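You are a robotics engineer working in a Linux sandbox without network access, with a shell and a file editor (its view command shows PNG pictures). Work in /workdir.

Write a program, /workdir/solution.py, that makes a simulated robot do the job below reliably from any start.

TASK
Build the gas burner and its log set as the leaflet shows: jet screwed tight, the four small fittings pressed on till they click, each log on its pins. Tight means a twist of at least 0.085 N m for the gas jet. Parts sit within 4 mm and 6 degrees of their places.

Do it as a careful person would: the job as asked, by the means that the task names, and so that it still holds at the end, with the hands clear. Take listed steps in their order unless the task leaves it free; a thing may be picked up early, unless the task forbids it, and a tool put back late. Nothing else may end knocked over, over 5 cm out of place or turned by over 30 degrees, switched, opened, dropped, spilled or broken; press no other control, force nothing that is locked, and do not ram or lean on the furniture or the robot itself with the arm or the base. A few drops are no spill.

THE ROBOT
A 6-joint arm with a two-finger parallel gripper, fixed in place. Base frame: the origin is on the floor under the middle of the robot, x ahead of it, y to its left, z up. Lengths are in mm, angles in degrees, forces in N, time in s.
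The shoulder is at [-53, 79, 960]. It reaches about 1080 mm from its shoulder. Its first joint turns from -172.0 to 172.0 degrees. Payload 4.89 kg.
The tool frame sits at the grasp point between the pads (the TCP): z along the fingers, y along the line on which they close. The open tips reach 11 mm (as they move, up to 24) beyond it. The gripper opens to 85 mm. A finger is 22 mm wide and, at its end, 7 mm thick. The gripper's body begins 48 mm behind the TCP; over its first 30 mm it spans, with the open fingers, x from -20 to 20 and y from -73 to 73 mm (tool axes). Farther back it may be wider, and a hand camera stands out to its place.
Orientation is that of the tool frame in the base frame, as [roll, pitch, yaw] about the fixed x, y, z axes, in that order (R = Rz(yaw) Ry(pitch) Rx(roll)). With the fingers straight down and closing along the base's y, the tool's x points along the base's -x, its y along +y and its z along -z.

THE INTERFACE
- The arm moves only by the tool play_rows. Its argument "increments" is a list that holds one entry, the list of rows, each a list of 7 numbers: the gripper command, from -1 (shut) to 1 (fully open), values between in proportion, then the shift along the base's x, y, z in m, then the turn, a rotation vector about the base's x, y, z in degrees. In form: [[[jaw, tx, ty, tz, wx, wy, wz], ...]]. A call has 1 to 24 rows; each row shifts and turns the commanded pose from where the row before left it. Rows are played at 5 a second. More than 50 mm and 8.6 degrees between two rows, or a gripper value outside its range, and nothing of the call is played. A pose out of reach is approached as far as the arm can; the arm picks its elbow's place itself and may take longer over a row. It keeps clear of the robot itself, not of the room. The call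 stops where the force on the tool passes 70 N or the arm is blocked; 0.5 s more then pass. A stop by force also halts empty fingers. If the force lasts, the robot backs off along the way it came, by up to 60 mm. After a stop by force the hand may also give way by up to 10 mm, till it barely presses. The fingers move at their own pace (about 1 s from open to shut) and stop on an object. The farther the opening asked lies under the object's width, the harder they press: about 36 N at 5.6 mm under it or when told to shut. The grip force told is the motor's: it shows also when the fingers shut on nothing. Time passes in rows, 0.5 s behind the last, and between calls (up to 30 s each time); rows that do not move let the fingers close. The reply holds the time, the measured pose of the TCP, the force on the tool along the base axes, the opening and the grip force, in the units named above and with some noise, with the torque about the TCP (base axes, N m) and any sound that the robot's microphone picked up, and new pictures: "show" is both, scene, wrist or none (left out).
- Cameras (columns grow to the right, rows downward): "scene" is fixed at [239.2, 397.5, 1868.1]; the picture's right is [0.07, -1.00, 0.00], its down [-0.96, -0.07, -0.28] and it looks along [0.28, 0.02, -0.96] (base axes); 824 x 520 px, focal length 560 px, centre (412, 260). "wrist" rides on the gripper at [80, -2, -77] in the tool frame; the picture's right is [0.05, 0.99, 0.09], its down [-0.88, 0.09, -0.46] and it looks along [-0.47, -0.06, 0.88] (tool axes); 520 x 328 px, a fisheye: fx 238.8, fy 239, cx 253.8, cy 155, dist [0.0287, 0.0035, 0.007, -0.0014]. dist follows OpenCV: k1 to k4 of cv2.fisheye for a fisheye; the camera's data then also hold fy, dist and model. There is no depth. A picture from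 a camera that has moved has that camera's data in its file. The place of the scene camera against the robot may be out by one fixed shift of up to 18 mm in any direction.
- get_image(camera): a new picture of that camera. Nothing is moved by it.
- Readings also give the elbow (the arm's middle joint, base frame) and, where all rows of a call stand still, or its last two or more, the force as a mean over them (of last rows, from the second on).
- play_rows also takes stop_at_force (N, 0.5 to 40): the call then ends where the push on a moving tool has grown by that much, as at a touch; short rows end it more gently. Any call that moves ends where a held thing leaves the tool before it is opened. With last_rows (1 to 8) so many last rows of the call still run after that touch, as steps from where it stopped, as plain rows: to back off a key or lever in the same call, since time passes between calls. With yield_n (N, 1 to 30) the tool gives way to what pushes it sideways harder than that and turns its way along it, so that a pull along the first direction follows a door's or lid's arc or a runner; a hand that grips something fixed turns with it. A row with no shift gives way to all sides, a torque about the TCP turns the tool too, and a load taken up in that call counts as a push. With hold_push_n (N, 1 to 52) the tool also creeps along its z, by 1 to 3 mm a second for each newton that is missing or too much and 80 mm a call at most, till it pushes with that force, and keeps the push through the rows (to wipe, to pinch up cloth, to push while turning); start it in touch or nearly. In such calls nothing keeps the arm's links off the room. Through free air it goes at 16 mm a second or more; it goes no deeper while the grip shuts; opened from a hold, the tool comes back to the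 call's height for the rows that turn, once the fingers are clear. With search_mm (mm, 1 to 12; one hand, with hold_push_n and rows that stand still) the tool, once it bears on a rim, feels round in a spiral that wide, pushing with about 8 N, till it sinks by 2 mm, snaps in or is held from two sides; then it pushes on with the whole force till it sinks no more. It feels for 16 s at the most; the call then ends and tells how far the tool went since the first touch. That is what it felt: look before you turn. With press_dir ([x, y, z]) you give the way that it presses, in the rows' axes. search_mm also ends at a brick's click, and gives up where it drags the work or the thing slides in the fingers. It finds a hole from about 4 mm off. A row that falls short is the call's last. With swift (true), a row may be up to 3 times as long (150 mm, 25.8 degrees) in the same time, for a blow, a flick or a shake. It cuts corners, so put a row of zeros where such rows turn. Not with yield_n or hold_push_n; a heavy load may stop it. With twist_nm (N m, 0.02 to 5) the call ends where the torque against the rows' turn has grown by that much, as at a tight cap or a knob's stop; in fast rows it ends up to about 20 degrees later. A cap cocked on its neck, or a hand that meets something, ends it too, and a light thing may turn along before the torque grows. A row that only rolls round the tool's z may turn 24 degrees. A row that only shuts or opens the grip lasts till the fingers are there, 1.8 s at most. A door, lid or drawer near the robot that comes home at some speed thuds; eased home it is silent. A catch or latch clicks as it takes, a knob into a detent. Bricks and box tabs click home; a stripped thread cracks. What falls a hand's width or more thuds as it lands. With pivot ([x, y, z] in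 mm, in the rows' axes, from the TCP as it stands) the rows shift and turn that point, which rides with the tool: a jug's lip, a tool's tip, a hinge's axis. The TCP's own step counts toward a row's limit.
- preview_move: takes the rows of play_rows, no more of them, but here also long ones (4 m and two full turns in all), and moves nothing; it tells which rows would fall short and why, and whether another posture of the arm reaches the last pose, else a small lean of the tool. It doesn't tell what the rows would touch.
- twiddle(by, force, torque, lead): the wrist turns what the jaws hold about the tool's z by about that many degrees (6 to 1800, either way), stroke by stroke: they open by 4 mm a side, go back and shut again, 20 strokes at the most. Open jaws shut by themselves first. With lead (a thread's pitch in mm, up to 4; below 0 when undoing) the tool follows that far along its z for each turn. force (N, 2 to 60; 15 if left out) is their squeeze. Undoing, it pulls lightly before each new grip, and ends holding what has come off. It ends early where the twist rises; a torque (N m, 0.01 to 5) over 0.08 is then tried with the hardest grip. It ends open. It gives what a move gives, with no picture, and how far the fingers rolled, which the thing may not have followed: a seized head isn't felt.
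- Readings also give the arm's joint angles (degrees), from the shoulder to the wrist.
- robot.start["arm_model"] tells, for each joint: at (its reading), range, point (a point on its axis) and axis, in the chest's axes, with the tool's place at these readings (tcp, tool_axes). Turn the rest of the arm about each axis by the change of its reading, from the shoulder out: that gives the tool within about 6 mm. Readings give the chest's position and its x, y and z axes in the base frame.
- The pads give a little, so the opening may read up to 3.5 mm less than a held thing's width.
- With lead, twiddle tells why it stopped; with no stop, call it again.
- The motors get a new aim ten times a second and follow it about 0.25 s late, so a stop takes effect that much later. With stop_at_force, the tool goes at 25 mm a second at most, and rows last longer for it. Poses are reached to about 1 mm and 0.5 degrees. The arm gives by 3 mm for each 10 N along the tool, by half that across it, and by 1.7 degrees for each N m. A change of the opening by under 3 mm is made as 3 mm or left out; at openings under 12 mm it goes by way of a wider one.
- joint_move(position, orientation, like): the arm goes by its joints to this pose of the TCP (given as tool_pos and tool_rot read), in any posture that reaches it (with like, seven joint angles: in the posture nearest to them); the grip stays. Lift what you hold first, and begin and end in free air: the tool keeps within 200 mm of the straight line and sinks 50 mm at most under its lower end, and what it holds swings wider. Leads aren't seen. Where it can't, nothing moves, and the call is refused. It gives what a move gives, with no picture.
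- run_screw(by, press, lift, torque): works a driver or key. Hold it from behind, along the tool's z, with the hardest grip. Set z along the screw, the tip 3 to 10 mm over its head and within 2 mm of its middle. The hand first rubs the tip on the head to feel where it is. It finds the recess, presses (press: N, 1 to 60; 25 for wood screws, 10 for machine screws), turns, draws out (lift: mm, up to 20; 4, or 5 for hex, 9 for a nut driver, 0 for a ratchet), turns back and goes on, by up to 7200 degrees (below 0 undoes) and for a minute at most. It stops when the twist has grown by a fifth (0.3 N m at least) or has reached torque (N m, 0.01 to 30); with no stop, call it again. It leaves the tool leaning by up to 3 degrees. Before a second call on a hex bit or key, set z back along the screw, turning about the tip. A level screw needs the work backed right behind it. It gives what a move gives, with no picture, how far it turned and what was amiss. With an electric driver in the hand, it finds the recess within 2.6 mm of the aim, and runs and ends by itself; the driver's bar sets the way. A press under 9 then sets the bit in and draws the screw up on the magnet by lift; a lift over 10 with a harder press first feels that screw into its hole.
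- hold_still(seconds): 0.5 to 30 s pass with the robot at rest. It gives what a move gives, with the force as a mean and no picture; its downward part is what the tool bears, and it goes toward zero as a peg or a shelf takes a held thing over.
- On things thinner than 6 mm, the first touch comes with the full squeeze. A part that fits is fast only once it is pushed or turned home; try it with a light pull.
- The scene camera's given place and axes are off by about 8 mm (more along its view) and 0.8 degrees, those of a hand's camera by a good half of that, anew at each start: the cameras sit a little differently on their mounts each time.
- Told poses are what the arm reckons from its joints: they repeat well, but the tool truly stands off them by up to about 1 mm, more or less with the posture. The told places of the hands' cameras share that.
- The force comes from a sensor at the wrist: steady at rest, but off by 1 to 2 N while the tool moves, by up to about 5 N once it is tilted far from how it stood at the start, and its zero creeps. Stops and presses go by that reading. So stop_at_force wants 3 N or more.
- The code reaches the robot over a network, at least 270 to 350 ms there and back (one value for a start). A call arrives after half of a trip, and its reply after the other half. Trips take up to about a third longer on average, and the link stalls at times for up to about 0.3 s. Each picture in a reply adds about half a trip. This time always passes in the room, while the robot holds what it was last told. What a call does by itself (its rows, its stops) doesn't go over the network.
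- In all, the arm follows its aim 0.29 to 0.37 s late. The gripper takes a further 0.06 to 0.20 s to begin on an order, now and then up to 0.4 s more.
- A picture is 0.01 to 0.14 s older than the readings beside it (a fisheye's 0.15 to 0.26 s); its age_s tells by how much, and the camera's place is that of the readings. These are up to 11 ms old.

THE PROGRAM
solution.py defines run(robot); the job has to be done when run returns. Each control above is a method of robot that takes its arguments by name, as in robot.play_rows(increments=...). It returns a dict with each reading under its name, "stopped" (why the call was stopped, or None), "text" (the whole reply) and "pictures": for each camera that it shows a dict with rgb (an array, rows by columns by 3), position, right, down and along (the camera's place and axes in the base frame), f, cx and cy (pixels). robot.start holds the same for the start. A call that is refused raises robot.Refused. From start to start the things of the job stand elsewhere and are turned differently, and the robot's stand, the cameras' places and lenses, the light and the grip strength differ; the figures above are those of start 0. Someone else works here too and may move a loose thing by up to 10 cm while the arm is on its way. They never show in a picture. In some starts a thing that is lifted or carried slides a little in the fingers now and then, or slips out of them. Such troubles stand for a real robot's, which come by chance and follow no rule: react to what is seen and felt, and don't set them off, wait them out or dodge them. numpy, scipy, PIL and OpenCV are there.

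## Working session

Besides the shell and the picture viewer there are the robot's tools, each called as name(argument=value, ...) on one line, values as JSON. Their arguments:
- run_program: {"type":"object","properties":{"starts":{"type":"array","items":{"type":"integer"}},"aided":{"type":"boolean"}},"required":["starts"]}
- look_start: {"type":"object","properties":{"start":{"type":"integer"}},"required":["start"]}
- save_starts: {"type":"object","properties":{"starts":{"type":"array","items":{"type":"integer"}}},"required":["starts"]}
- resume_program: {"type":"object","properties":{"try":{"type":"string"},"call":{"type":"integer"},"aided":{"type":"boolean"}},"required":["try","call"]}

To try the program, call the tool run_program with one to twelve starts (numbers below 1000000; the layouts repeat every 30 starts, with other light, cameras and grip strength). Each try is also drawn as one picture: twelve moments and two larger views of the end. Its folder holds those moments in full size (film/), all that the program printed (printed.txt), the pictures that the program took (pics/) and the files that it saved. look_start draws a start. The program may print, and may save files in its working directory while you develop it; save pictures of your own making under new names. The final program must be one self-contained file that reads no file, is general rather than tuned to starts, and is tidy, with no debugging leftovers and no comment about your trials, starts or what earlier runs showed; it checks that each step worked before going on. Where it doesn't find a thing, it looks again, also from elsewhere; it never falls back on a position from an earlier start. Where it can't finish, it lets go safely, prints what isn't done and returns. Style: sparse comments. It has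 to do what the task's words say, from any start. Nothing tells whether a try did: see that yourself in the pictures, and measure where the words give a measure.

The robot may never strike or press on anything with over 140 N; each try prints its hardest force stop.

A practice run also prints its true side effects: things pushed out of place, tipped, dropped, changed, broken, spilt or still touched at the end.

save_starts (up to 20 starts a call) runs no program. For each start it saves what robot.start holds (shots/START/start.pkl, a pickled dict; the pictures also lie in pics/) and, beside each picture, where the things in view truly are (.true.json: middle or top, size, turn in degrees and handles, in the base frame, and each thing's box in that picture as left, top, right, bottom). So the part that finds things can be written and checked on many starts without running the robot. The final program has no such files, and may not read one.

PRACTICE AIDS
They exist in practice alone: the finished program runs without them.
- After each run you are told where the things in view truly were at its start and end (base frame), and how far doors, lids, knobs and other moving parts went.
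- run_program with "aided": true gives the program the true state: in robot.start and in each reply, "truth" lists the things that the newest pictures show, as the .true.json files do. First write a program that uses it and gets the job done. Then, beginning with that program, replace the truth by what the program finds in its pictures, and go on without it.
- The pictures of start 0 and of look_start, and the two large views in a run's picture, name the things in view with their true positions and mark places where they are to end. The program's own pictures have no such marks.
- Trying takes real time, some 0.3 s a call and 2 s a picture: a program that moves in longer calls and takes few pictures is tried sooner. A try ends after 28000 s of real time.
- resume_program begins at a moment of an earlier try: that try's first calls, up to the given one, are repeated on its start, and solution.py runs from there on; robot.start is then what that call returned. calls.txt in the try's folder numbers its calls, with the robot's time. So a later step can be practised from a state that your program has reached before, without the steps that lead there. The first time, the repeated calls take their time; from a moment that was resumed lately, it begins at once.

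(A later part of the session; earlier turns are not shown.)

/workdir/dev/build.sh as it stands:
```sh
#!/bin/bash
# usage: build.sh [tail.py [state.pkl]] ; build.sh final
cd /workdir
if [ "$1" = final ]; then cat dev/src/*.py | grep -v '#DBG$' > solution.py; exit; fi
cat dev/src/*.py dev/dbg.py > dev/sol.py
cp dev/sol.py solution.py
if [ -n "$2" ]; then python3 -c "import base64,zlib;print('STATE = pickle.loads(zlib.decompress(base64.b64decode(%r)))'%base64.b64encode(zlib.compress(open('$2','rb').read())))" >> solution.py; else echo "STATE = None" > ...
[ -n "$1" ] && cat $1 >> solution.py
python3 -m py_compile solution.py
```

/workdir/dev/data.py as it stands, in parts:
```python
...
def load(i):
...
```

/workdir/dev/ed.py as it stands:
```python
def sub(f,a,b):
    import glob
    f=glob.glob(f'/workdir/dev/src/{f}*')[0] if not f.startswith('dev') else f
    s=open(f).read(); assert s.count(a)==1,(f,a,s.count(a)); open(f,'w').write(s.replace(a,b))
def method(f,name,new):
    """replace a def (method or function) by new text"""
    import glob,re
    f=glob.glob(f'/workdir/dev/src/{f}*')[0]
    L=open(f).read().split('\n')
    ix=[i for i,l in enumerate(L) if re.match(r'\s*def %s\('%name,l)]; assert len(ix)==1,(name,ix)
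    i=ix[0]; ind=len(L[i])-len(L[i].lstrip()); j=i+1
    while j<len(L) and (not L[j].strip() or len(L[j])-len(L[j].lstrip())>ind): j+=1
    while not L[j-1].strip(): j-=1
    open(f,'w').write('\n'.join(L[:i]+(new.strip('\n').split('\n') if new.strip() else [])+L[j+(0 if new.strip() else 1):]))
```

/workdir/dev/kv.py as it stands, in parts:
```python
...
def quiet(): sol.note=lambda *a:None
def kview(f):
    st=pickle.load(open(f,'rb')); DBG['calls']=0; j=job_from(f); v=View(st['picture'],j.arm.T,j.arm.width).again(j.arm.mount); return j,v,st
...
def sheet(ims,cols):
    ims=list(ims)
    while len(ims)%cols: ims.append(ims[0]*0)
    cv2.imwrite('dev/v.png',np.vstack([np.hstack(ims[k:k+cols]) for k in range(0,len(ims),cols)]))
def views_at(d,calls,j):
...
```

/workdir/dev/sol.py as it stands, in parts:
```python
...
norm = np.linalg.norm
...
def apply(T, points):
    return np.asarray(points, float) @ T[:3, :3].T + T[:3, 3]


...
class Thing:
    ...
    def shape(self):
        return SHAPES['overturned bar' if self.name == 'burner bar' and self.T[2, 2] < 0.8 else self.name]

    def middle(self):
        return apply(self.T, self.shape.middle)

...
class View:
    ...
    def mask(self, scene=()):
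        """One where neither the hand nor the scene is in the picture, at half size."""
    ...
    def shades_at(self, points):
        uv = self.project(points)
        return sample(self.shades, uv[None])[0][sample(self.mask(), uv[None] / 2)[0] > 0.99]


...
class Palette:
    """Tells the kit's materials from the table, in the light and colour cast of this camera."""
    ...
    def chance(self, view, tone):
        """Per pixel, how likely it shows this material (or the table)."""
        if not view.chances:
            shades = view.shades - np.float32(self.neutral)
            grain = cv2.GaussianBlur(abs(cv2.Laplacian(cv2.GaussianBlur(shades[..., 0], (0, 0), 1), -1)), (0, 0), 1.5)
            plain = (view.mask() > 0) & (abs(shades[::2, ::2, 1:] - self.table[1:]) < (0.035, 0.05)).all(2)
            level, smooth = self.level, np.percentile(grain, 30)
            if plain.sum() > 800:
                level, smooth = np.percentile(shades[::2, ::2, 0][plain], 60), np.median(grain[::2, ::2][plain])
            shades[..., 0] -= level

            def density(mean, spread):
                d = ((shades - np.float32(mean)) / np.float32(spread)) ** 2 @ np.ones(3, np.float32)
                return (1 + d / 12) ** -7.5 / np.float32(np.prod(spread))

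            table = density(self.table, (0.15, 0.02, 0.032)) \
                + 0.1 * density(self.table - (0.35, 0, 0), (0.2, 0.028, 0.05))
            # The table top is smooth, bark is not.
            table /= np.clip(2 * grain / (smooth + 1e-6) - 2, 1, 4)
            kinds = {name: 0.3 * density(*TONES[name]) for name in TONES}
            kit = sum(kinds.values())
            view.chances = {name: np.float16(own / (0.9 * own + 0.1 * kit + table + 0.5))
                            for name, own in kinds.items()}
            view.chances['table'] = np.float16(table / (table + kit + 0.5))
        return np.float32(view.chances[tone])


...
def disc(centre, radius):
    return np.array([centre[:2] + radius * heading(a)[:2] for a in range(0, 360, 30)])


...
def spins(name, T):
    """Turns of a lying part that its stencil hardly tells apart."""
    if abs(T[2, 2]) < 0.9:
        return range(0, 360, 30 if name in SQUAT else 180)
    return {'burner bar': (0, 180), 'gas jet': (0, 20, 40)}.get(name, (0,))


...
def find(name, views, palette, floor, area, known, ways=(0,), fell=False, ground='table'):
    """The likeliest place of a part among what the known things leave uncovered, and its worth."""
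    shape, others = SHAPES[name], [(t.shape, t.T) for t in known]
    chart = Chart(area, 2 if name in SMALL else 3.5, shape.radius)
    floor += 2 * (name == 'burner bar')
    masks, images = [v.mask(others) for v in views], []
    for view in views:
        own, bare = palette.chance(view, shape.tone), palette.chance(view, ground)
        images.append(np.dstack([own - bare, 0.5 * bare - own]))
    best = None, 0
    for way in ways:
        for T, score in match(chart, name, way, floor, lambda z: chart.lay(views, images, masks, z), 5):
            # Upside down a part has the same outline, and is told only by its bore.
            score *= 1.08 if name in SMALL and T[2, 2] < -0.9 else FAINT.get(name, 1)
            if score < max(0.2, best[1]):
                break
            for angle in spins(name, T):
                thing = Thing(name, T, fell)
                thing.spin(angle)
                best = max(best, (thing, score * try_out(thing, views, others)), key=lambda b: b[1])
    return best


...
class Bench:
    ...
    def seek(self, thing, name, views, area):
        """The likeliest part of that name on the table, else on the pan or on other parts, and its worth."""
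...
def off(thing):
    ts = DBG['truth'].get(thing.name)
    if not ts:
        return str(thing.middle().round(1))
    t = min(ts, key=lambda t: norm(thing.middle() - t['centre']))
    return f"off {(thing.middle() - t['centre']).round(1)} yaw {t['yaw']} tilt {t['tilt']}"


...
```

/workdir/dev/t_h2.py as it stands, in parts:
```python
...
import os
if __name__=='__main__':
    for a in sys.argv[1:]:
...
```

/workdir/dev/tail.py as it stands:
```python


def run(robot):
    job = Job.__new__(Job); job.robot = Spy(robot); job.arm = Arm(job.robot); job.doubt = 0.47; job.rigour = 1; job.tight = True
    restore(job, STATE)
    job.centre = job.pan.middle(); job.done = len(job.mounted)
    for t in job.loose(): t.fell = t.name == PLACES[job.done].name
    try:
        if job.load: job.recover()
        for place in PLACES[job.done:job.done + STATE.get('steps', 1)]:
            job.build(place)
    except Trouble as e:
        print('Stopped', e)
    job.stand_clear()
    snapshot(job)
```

View /workdir/dev/v.png

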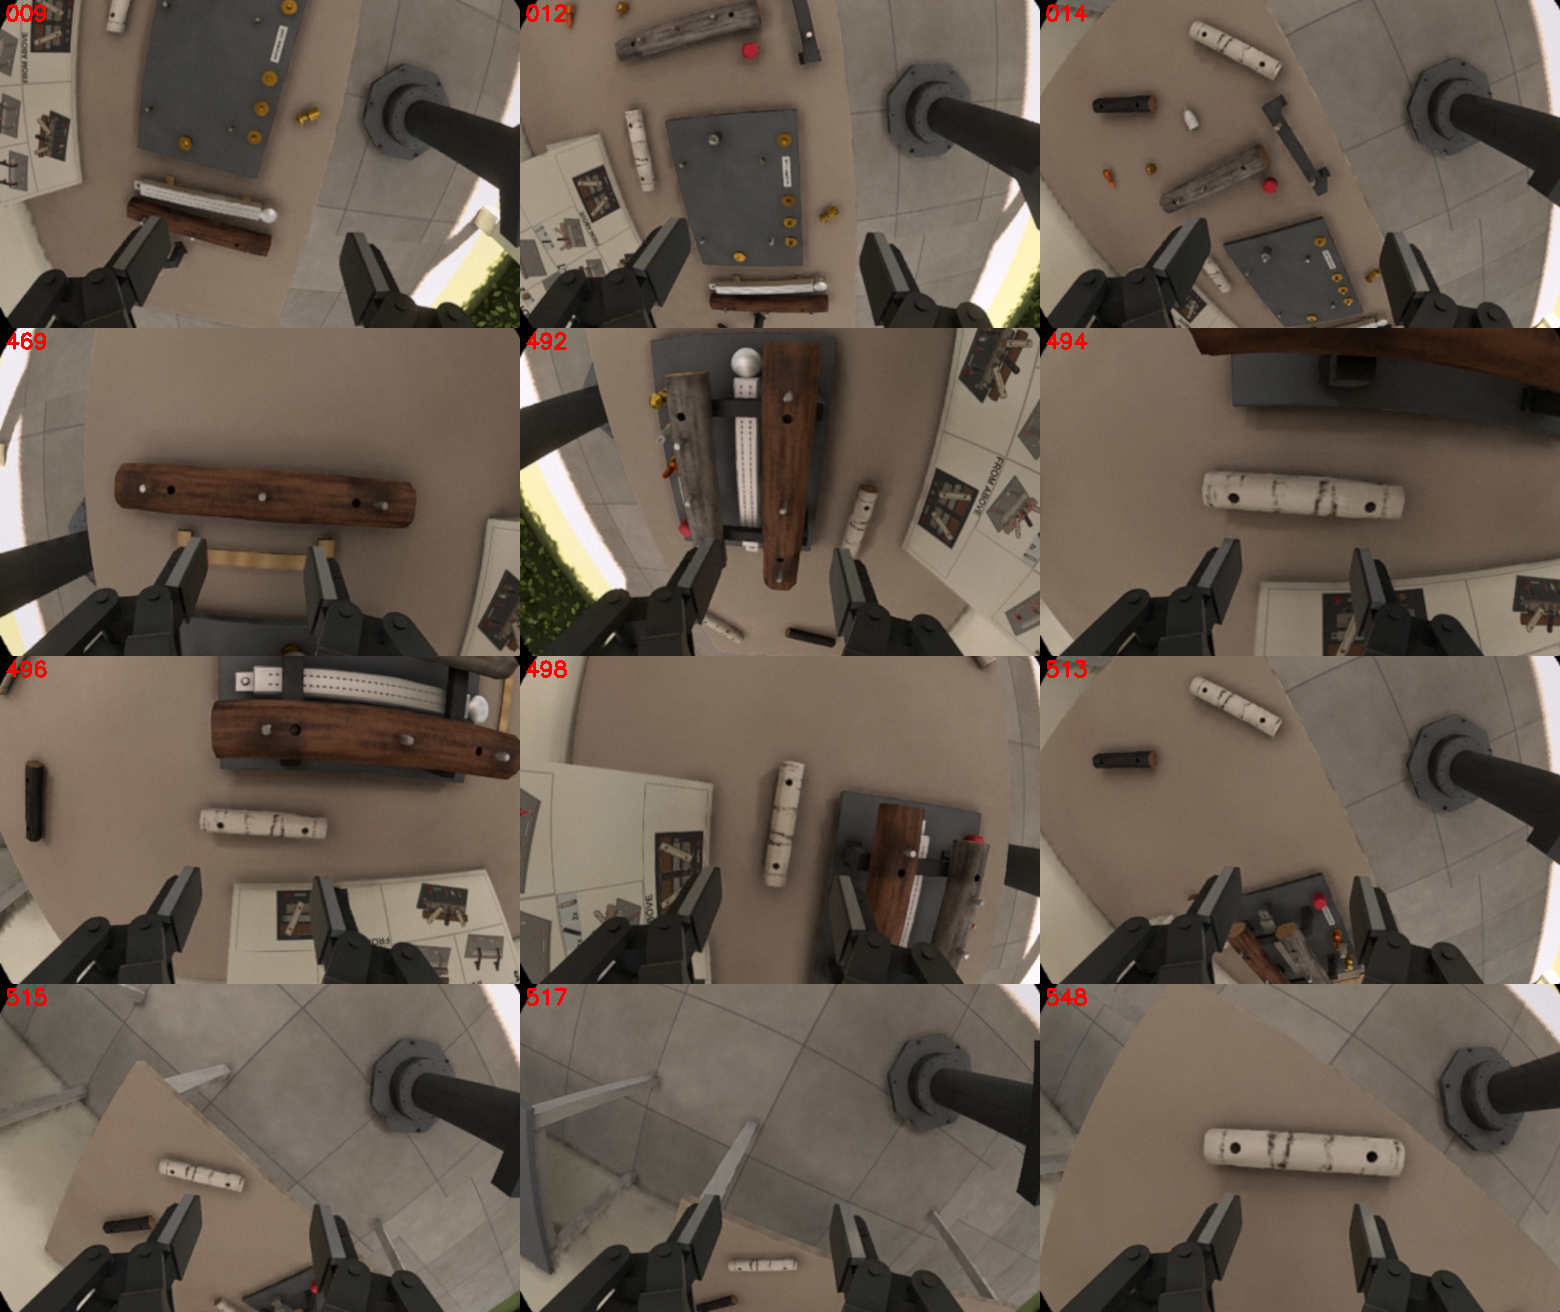

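```bash
cd /workdir; cat dev/t_worth.py dev/offl.py dev/kv.py | head -120; ls runs/*/k*_spot*.pkl | wc -l; nproc
```

```text
from kv import *
import time
quiet(); half=int(sys.argv[1]); rng=np.random.default_rng(half); t0=time.time()
fs=sorted(glob.glob('runs/0[45]*_start*/k*_spot*.pkl'),key=lambda f:(not any('start%d/'%s in f for s in (212,218,164,172,220,175,196,199)),hash(f)%1000 if 0 else f))
for f in fs[half::2]:
    if time.time()-t0>520: break
    st=pickle.load(open(f,'rb')); k=int(f.split('spot')[1][:-4])
    if st['things'][k][0] in SMALL or not st['truth'] or len(st['things'])<16: continue
    j,v,st=kview(f); t=j.things[k]
    if norm(v.T[:3,3]-t.middle())>290: continue
    for kind in 'TFF':
        DBG['c']=[]
        if kind=='T': j.seek(t,t.name,[v],disc(t.middle(),40))
        else:
            p=t.middle()+heading(rng.uniform(0,360))*rng.uniform(40,110)
            find(t.name,[v],j.palette,j.table.height,disc(p,40),[x for x in j.things if x.name!='wooden rest' and (x is not t or rng.random()<0.5)])
        if not DBG['c']: continue
        s,a,u=max(DBG['c'],key=lambda c:c[0]**0.5*c[1])
        e=min(norm(u.middle()-x['centre']) for x in st['truth'][t.name])
        print(f[5:-4],t.name.split()[0],'T' if e<5 else 'F',f'{s:.2f} {a:.2f} {s*a:.2f} {s**.5*a:.2f} {e:.0f}',flush=True)
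import sys; sys.path.insert(0,'dev')
from sol import *
import json,glob
class Fake:
    Refused=Exception
    def __init__(s,st):
        T=st['tool']; cam=T@st['camera']
        s.start=dict(tool_pos=T[:3,3],tool_rot=Rotation.from_matrix(T[:3,:3]).as_euler('xyz',degrees=True),ft_force=[0,0,0],ft_torque=[0,0,0],width=st['width'],stopped=None,
          pictures=dict(wrist=dict(rgb=np.zeros((8,8,3),np.uint8),position=cam[:3,3],right=cam[:3,0],down=cam[:3,1],along=cam[:3,2],f=239,cx=0,cy=0),scene=dict(st['scene'],rgb=np.zeros((8,8,3),np.uint8))))
def job_from(path,cls=None):
    st=pickle.load(open(path,'rb')); j=(cls or globals().get('Job',Hands))(Fake(st)); restore(j,st); return j
def named(j,n,k=0): return [t for t in j.things if t.name==n][k]
from offl import *
import sol
def quiet(): sol.note=lambda *a:None
def kview(f):
    st=pickle.load(open(f,'rb')); DBG['calls']=0; j=job_from(f); v=View(st['picture'],j.arm.T,j.arm.width).again(j.arm.mount); return j,v,st
def crop(v,items,c,r=30,size=280,gain=1.5,others=()):
    fx=size/2/r; im=np.clip(v.rgb[:,:,::-1]*float(gain),0,255).astype(np.uint8)
    im=cv2.warpAffine(im,np.float32([[fx,0,size/2-fx*c[0]],[0,fx,size/2-fx*c[1]]]),(size,size),flags=cv2.INTER_CUBIC)
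    for sh,T in items:
        for u in (outline(v,sh,T,others)[1]-c)*fx+size/2: cv2.circle(im,(int(round(u[0])),int(round(u[1]))),1,(0,0,255),-1)
    return im
def sheet(ims,cols):
    ims=list(ims)
    while len(ims)%cols: ims.append(ims[0]*0)
    cv2.imwrite('dev/v.png',np.vstack([np.hstack(ims[k:k+cols]) for k in range(0,len(ims),cols)]))
def views_at(d,calls,j):
    log={c:(n,r) for c,n,k,r in pickle.load(open(d+'/log.pkl','rb'))}
    order=[c for c in sorted(log) if log[c][0]=='get_image']
    fs=sorted(glob.glob(d+'/pics/*_wrist.json'),key=lambda f:int(f.split('/')[-1].split('_')[0]))[1:]
    out=[]
    for c in calls:
        f=fs[order.index(c)]; p=json.load(open(f)); p['rgb']=cv2.imread(f[:-4]+'png')[:,:,::-1]
        r=log[max(k for k in log if k<c and 'tool_pos' in log[k][1])][1]
        T=pose(r['tool_pos'],Rotation.from_euler('xyz',r['tool_rot'],degrees=True).as_matrix())
        out.append(View(p,T,r['width']).again(j.arm.mount))
    return out
4220
2
```

```bash
cd /workdir; cat > dev/t.py <<'P'
from kv import *
quiet()
d='runs/089_start560'
log={c:(n,r) for c,n,k,r in pickle.load(open(d+'/log.pkl','rb'))}
j,v,st=kview(d+'/k0447_spot8.pkl')
calls=[c for c in log if log[c][0]=='get_image' and 447<=c<=465]
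print(calls, j.palette.__dict__)
ims=[]
t=j.things[8]
for v in views_at(d,calls[:4]+calls[5:7],j):
    own,bare=j.palette.chance(v,'white'),j.palette.chance(v,'table')
    ims+=[v.rgb[:,:,::-1],np.uint8(np.dstack([bare,own*0,own])*255)]
    pts=apply(t.T,[(x,0,22) for x in range(-30,31,2)]); 
    sh=np.median(v.shades_at(pts),axis=0)-j.palette.neutral
    rim=np.median(v.shades_at(apply(t.T,[(x,y,0) for x in range(-30,31,2) for y in (-25,25)])),axis=0)-j.palette.neutral
    plain = (v.mask() > 0) & (abs((v.shades-j.palette.neutral)[::2, ::2, 1:] - j.palette.table[1:]) < (0.035, 0.05)).all(2)
    print(sh,rim,np.percentile(v.shades[::2,::2,0][plain],60))
sheet(ims,4)
P
python3 dev/t.py; grep -n "birch" dev/src/02_models.py
```

```text
[447, 449, 451, 454, 457, 459, 461, 463, 465] {'neutral': array([0.  , 0.03, 0.05]), 'table': array([0.  , 0.12, 0.1 ]), 'level': np.float32(4.7148147)}
[4.98 0.07 0.06] [4.37 0.14 0.1 ] 4.7069263
[5.04 0.08 0.08] [4.42 0.14 0.1 ] 4.8231673
[4.95 0.08 0.08] [4.4  0.14 0.09] 4.771869
[4.88 0.09 0.09] [4.33 0.14 0.09] 4.6077857
[nan nan nan] [nan nan nan] 4.8528266
[nan nan nan] [4.52 0.13 0.09] 4.8493543
151:    'birch log': log_shape('white', 74.6, 14.3, 10.8, 24.2, 49.7),
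numpy/_core/fromnumeric.py:3860: RuntimeWarning: Mean of empty slice.
  return _methods._mean(a, axis=axis, dtype=dtype,
numpy/_core/_methods.py:136: RuntimeWarning: invalid value encountered in divide
  ret = um.true_divide(
```

View /workdir/dev/v.png

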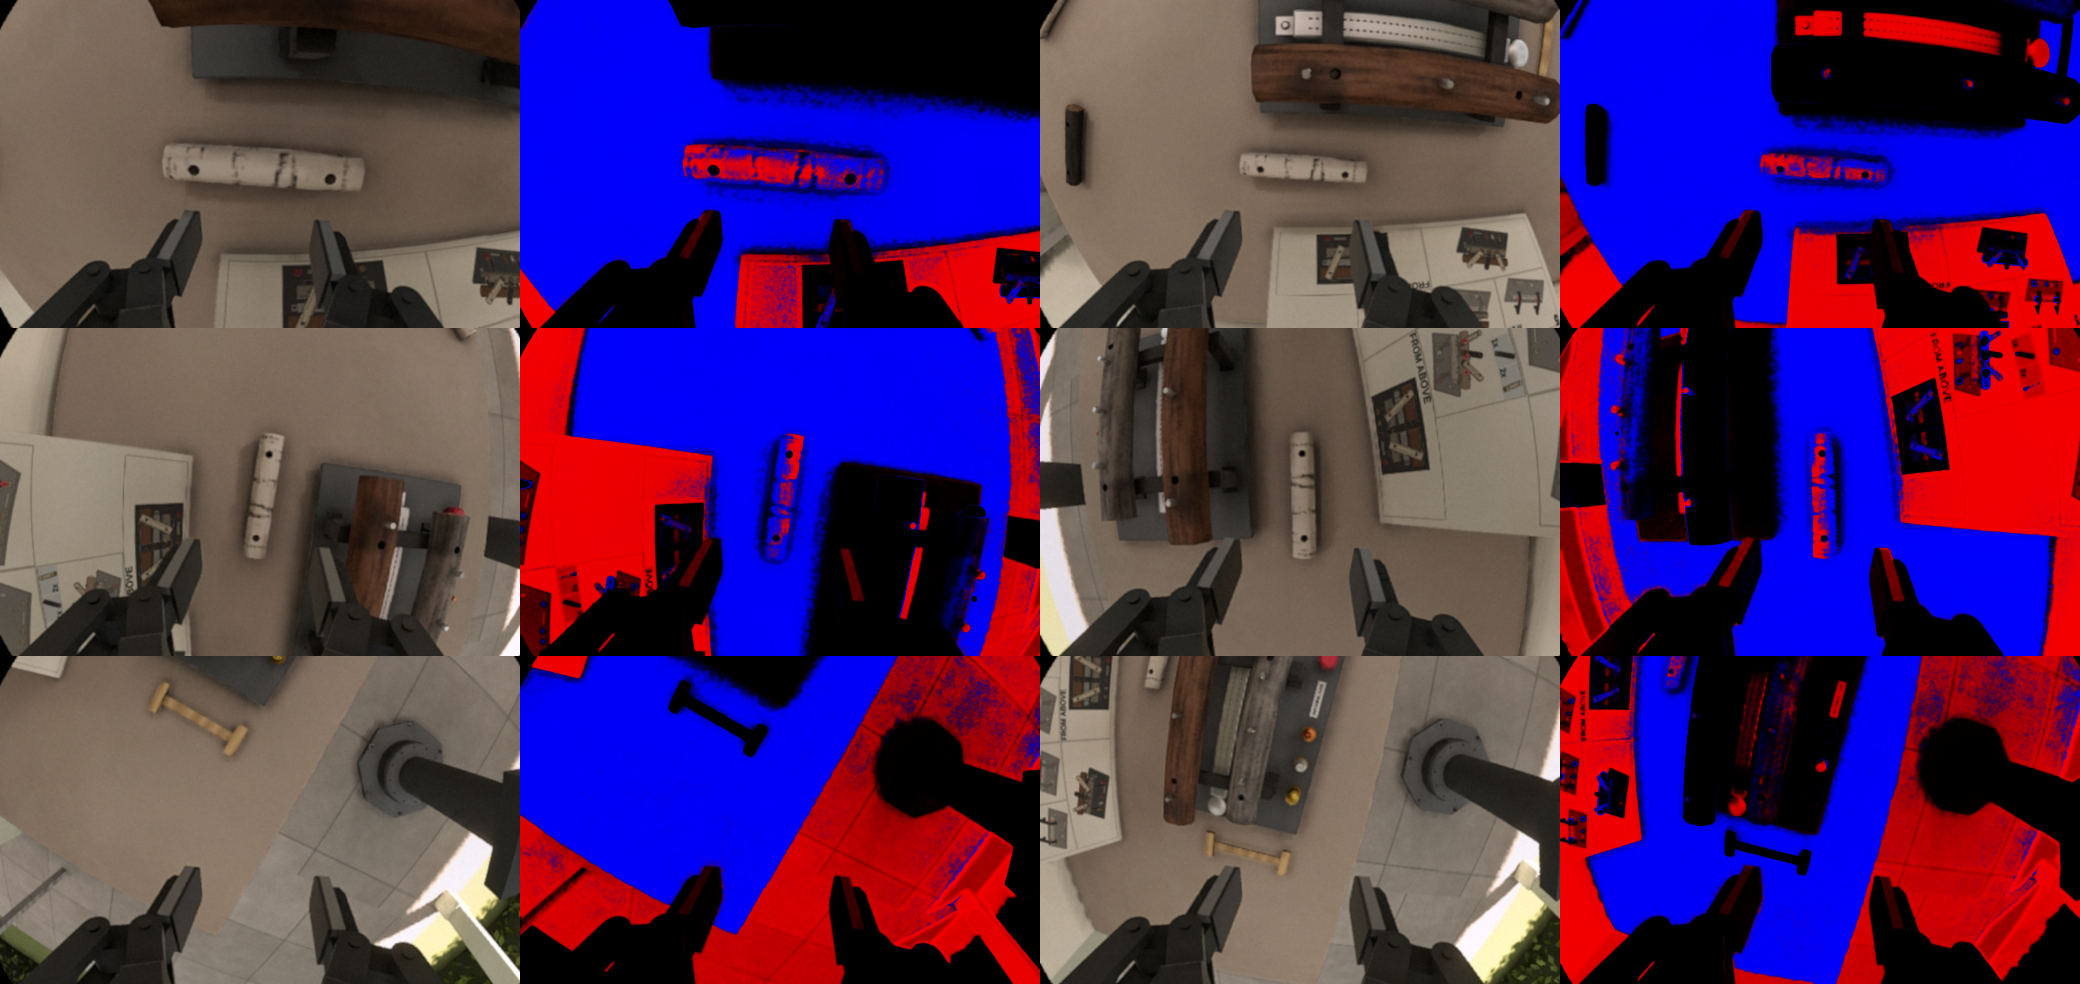

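```bash
cd /workdir; cp -r dev/src dev/bak/20; cat > dev/t_loc.py <<'P'
from kv import *
import time, sol, inspect, textwrap
quiet(); half=int(sys.argv[1]); t0=time.time()
src=textwrap.dedent(inspect.getsource(Palette.chance))
new=src.replace("        kinds = {", """        around = cv2.GaussianBlur(np.dstack([shades[::2, ::2, 0] * plain, np.float32(plain)]), (0, 0), 14)
        around = cv2.resize(around[..., 0] / (around[..., 1] + 0.05), grain.shape[::-1])
        table /= 1 + (np.maximum(shades[..., 0] - around, 0) / 0.2) ** 6
        kinds = {""")
assert new!=src
ns={}; exec(new,sol.__dict__,ns); NEW,OLD=ns['chance'],Palette.chance
if __name__=='__main__':
  fs=sorted(glob.glob('runs/0[5-8]*_start*/k*_spot*.pkl'),reverse=True); seen=set()
  for f in fs:
    s=int(f.split('start')[1].split('/')[0]); k=int(f.split('spot')[1][:-4])
    if s%2!=half or (s,k) in seen or k not in (3,4,7,8,13): continue
    if time.time()-t0>520: break
    st=pickle.load(open(f,'rb'))
    if not st['truth'] or len(st['things'])<15: continue
    j,v,st=kview(f); t=j.things[k]
    if t.fell or norm(v.T[:3,3]-t.middle())>290 or t.name not in st['truth']: continue
    if min(norm(t.middle()-x['centre']) for x in st['truth'][t.name])>10: continue
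    seen.add((s,k)); o=[]
    for m in OLD,NEW:
        Palette.chance=m; v.chances={}
        u,w=find(t.name,[v],j.palette,j.table.height,disc(t.middle(),40),[x for x in j.things if x is not t and x.name!='wooden rest'])
        o+=[w, min(norm(u.middle()-x['centre']) for x in st['truth'][t.name]) if u else 99]
    print(f[5:-4],t.name.split()[0],*[f'{x:.2f}' for x in o],flush=True)
P
export OMP_NUM_THREADS=1; python3 dev/t_loc.py 0 > dev/a.out 2>&1 & python3 dev/t_loc.py 1 > dev/b.out 2>&1; wait
python3 - <<'P'
import numpy as np,collections
R=collections.defaultdict(list)
for f in 'ab':
    for l in open(f'dev/{f}.out'):
        w=l.split()
        if len(w)==6: R[w[1]].append((w[0],*map(float,w[2:])))
        else: print(l[:200])
for n,r in R.items():
    a=np.array([x[1:] for x in r]); print(n,len(a),'old',np.percentile(a[:,0],(0,1,5,25,50)).round(2),'new',np.percentile(a[:,2],(0,1,5,25,50)).round(2),(a[:,1]>4).sum(),(a[:,3]>4).sum(),'worst change',(a[:,2]-a[:,0]).min().round(2))
    print('   ',sorted(r,key=lambda x:x[1])[:5])
P
```

```text
birch 182 old [0.42 0.53 0.83 1.09 1.24] new [0.42 0.61 0.87 1.14 1.27] 0 0 worst change -0.01
    [('089_start560/k0499_spot8', 0.42, 1.08, 0.42, 1.08), ('065_start368/k0515_spot8', 0.47, 0.98, 0.58, 0.98), ('071_start451/k0467_spot8', 0.54, 0.42, 0.62, 0.42), ('071_start449/k0411_spot8', 0.63, 0.9, 0.84, 0.9), ('055_start220/k0395_spot8', 0.67, 2.12, 0.7, 2.12)]
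ash 91 old [0.25 0.45 0.63 0.8  0.95] new [0.25 0.45 0.63 0.8  0.95] 1 1 worst change 0.0
    [('079_start489/k1050_spot3', 0.25, 11.48, 0.25, 11.48), ('063_start212/k0337_spot3', 0.47, 1.64, 0.47, 1.64), ('089_start560/k0398_spot3', 0.57, 1.12, 0.57, 1.12), ('070_start438/k0340_spot3', 0.57, 1.66, 0.57, 1.66), ('072_start463/k0331_spot3', 0.63, 0.99, 0.63, 0.99)]
spark 97 old [0.64 0.76 0.85 0.99 1.07] new [0.64 0.76 0.85 0.99 1.07] 0 0 worst change 0.0
    [('065_start368/k0237_spot13', 0.64, 0.36, 0.64, 0.36), ('063_start353/k0157_spot13', 0.77, 1.23, 0.77, 1.23), ('085_start502/k0143_spot13', 0.81, 0.86, 0.81, 0.86), ('065_start349/k0190_spot13', 0.82, 1.03, 0.82, 1.03), ('072_start461/k0175_spot13', 0.84, 1.65, 0.84, 1.65)]
burner 104 old [0.23 0.3  0.49 0.56 0.61] new [0.23 0.3  0.49 0.56 0.61] 57 57 worst change 0.0
    [('066_start431/k0128_spot4', 0.23, 3.93, 0.23, 3.93), ('066_start429/k0160_spot4', 0.29, 8.11, 0.29, 8.11), ('065_start421/k0115_spot4', 0.47, 4.64, 0.47, 4.64), ('065_start417/k0089_spot4', 0.47, 7.92, 0.47, 7.92), ('055_start221/k0085_spot4', 0.47, 6.25, 0.47, 6.25)]
```

```bash
cd /workdir; cat > dev/t.py <<'P'
import sys; sys.argv=['',0]
from t_loc import *
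d='runs/089_start560'
log={c:(n,r) for c,n,k,r in pickle.load(open(d+'/log.pkl','rb'))}
j,v,st=kview(d+'/k0447_spot8.pkl')
t=j.things[8]; ims=[]
for a,b,r in (447,447,40),(448,454,200),(455,469,0),(470,483,0),(484,497,0):
    vs=views_at(d,[c for c in log if log[c][0]=='get_image' and a<=c<=b],j)
    for m in OLD,NEW:
        Palette.chance=m
        for v in vs: v.chances={}
        u,w=j.seek(t,t.name,vs,disc(t.middle(),r) if r else j.table.area)
        print(a,b,round(w,2),u and off(u))
    if r:
      for v in vs:
        own,bare=j.palette.chance(v,'white'),j.palette.chance(v,'table')
        ims+=[np.uint8(np.dstack([bare,own*0,own])*255)]
sheet(ims,2)
P
python3 dev/t.py; cat dev/t_sv.py
```

```text
447 447 0.48 off [-0.3 -0.4  1.1] yaw 132.0 tilt 0
447 447 0.92 off [-0.3 -0.4  1.1] yaw 132.0 tilt 0
448 454 0.28 off [150.8 104.9   1.1] yaw 132.0 tilt 0
448 454 0.7 off [-0.3 -0.6  1.1] yaw 132.0 tilt 0
455 469 0.34 off [1.  0.1 1.1] yaw -7.0 tilt 0
455 469 0.55 off [-0.5  0.   1.1] yaw 132.0 tilt 0
470 483 0.32 off [0.8 0.3 1.1] yaw -7.0 tilt 0
470 483 0.32 off [0.8 0.3 1.1] yaw -7.0 tilt 0
484 497 0.36 off [0.4 0.1 1.1] yaw -7.0 tilt 0
484 497 0.46 off [-0.4 -0.9  1.1] yaw 132.0 tilt 0
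from kv import *
quiet()
for d in sys.argv[1:]:
    d='runs/'+d.replace('/','_start')
    f=sorted(glob.glob(d+'/s0*.pkl'))[0]; DBG['calls']=0; j=job_from(f)
    log=pickle.load(open(d+'/log.pkl','rb'))
    calls=[c for c,n,k,r in log if n=='get_image'][:13]
    tr={}
    for c,n,k,r in log:
        if c<=calls[-1]:
            for t in r.get('truth',[]):
                if 'centre' in t: tr.setdefault(t['name'],[]).append(t['centre'])
    vs=views_at(d,calls,j)
    j.set_out(j.pan.T,j.arm.mount,vs); o=d[5:]
    for name in SEARCH_ORDER:
        t,w=find(name,vs,j.palette,j.table.height,j.table.area,j.things)
        e=min(norm(t.middle()-c) for c in tr[name]) if t and name in tr else -1
        o+=f" {name[:3]} {w:.2f}"+(f"(!{e:.0f})" if e>5 else '')
        if w>SURE: j.things.append(t)
    print(o,flush=True)
```

View /workdir/dev/v.png

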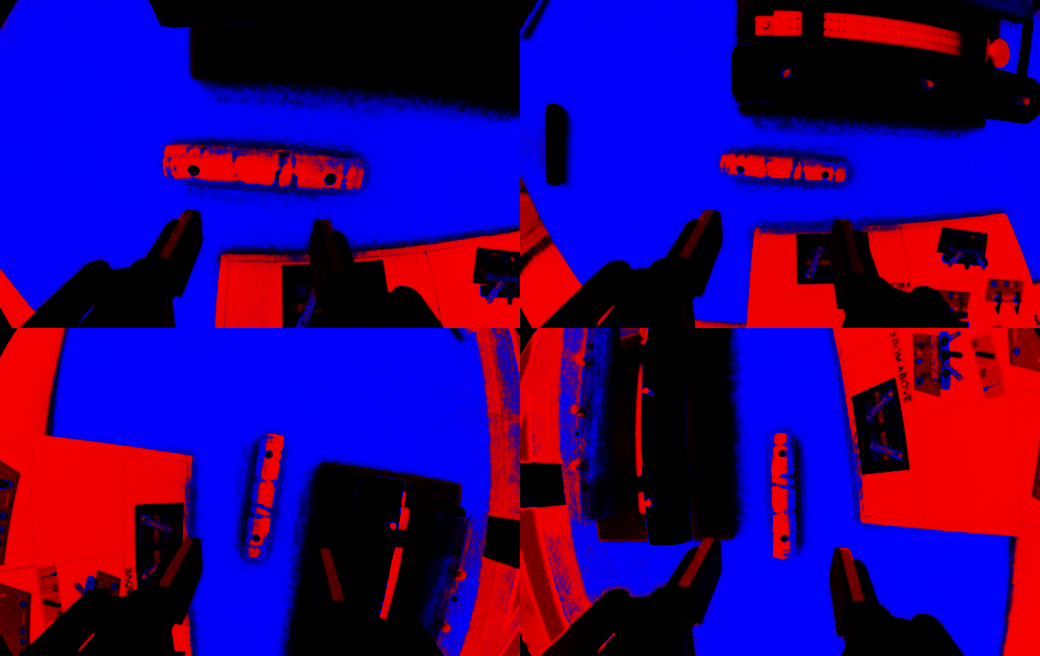

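```bash
cd /workdir; export OMP_NUM_THREADS=1
L=$(ls -dv runs/07[0-3]_start* runs/08[2-5]_start* runs/089_start* | while read d; do [ -f $d/log.pkl ] && grep -q "^\[.*\] pan " $d/notes.txt && echo ${d#runs/} | sed 's/_start/\//'; done | tail -32); echo $L > dev/list.txt
A=$(echo $L | tr ' ' '\n' | awk 'NR%2'); B=$(echo $L | tr ' ' '\n' | awk 'NR%2==0')
(timeout 560 python3 dev/t_sv.py $A > dev/a0.out 2>&1 & timeout 560 python3 dev/t_sv.py $B > dev/b0.out 2>&1; wait); wc -l dev/a0.out dev/b0.out
```

```text
  16 dev/a0.out
  16 dev/b0.out
  32 total
```

```bash
cd /workdir; export OMP_NUM_THREADS=1; PYTHONPATH=dev python3 - <<'P'
from ed import *
sub('04',"""            # The table top is smooth, bark is not.
            table /= np.clip(2 * grain / (smooth + 1e-6) - 2, 1, 4)
""","""            # The table top is smooth, and even in the shade nowhere much lighter than round about.
            table /= np.clip(2 * grain / (smooth + 1e-6) - 2, 1, 4)
            around = cv2.GaussianBlur(np.dstack([shades[::2, ::2, 0] * plain, np.float32(plain)]), (0, 0), 14)
            around = cv2.resize(around[..., 0] / (around[..., 1] + 0.05), grain.shape[::-1])
            table /= 1 + (np.maximum(shades[..., 0] - around, 0) / 0.2) ** 6
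""")
sub('04',"""                break
            for angle in spins(name, T):
                thing = Thing(name, T, fell)
""","""                break
            if any(t.name == name and norm(t.middle() - apply(T, shape.middle)) < 12 for t in known):
                continue
            for angle in spins(name, T):
                thing = Thing(name, T, fell)
""")
P
dev/build.sh; L=$(cat dev/list.txt)
A=$(echo $L | tr ' ' '\n' | awk 'NR%2'); B=$(echo $L | tr ' ' '\n' | awk 'NR%2==0')
(timeout 560 python3 dev/t_sv.py $A > dev/a.out 2>&1 & timeout 560 python3 dev/t_sv.py $B > dev/b.out 2>&1; wait)
python3 - <<'P'
import re,numpy as np
def rd(*fs):
    return {l.split()[0]:(np.array([float(x) for x in re.findall(r' (\d\.\d\d)',l)]),re.findall(r'\w+ \S+\(!\d+\)',l)) for f in fs for l in open(f) if '_start' in l}
o,n=rd('dev/a0.out','dev/b0.out'),rd('dev/a.out','dev/b.out')
K=[k for k in o if k in n]; print(len(K))
D=np.array([n[k][0]-o[k][0] for k in K]); np.set_printoptions(precision=2,suppress=True,linewidth=200)
print(D.min(0),D.max(0),np.array([n[k][0] for k in K]).min(0),sep='\n')
for k in K:
    if o[k][1] or n[k][1]: print(k,o[k][1],n[k][1])
P
```

```text
32
[ 0.   -0.01 -0.01 -0.01  0.   -0.01  0.    0.    0.    0.    0.   -0.01  0.  ]
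[0.   0.   0.01 0.   0.   0.06 0.05 0.   0.   0.   0.01 0.01 0.01]
[0.59 0.42 0.87 0.72 0.48 0.96 0.67 0.94 0.72 0.88 0.47 0.68 0.71]
```

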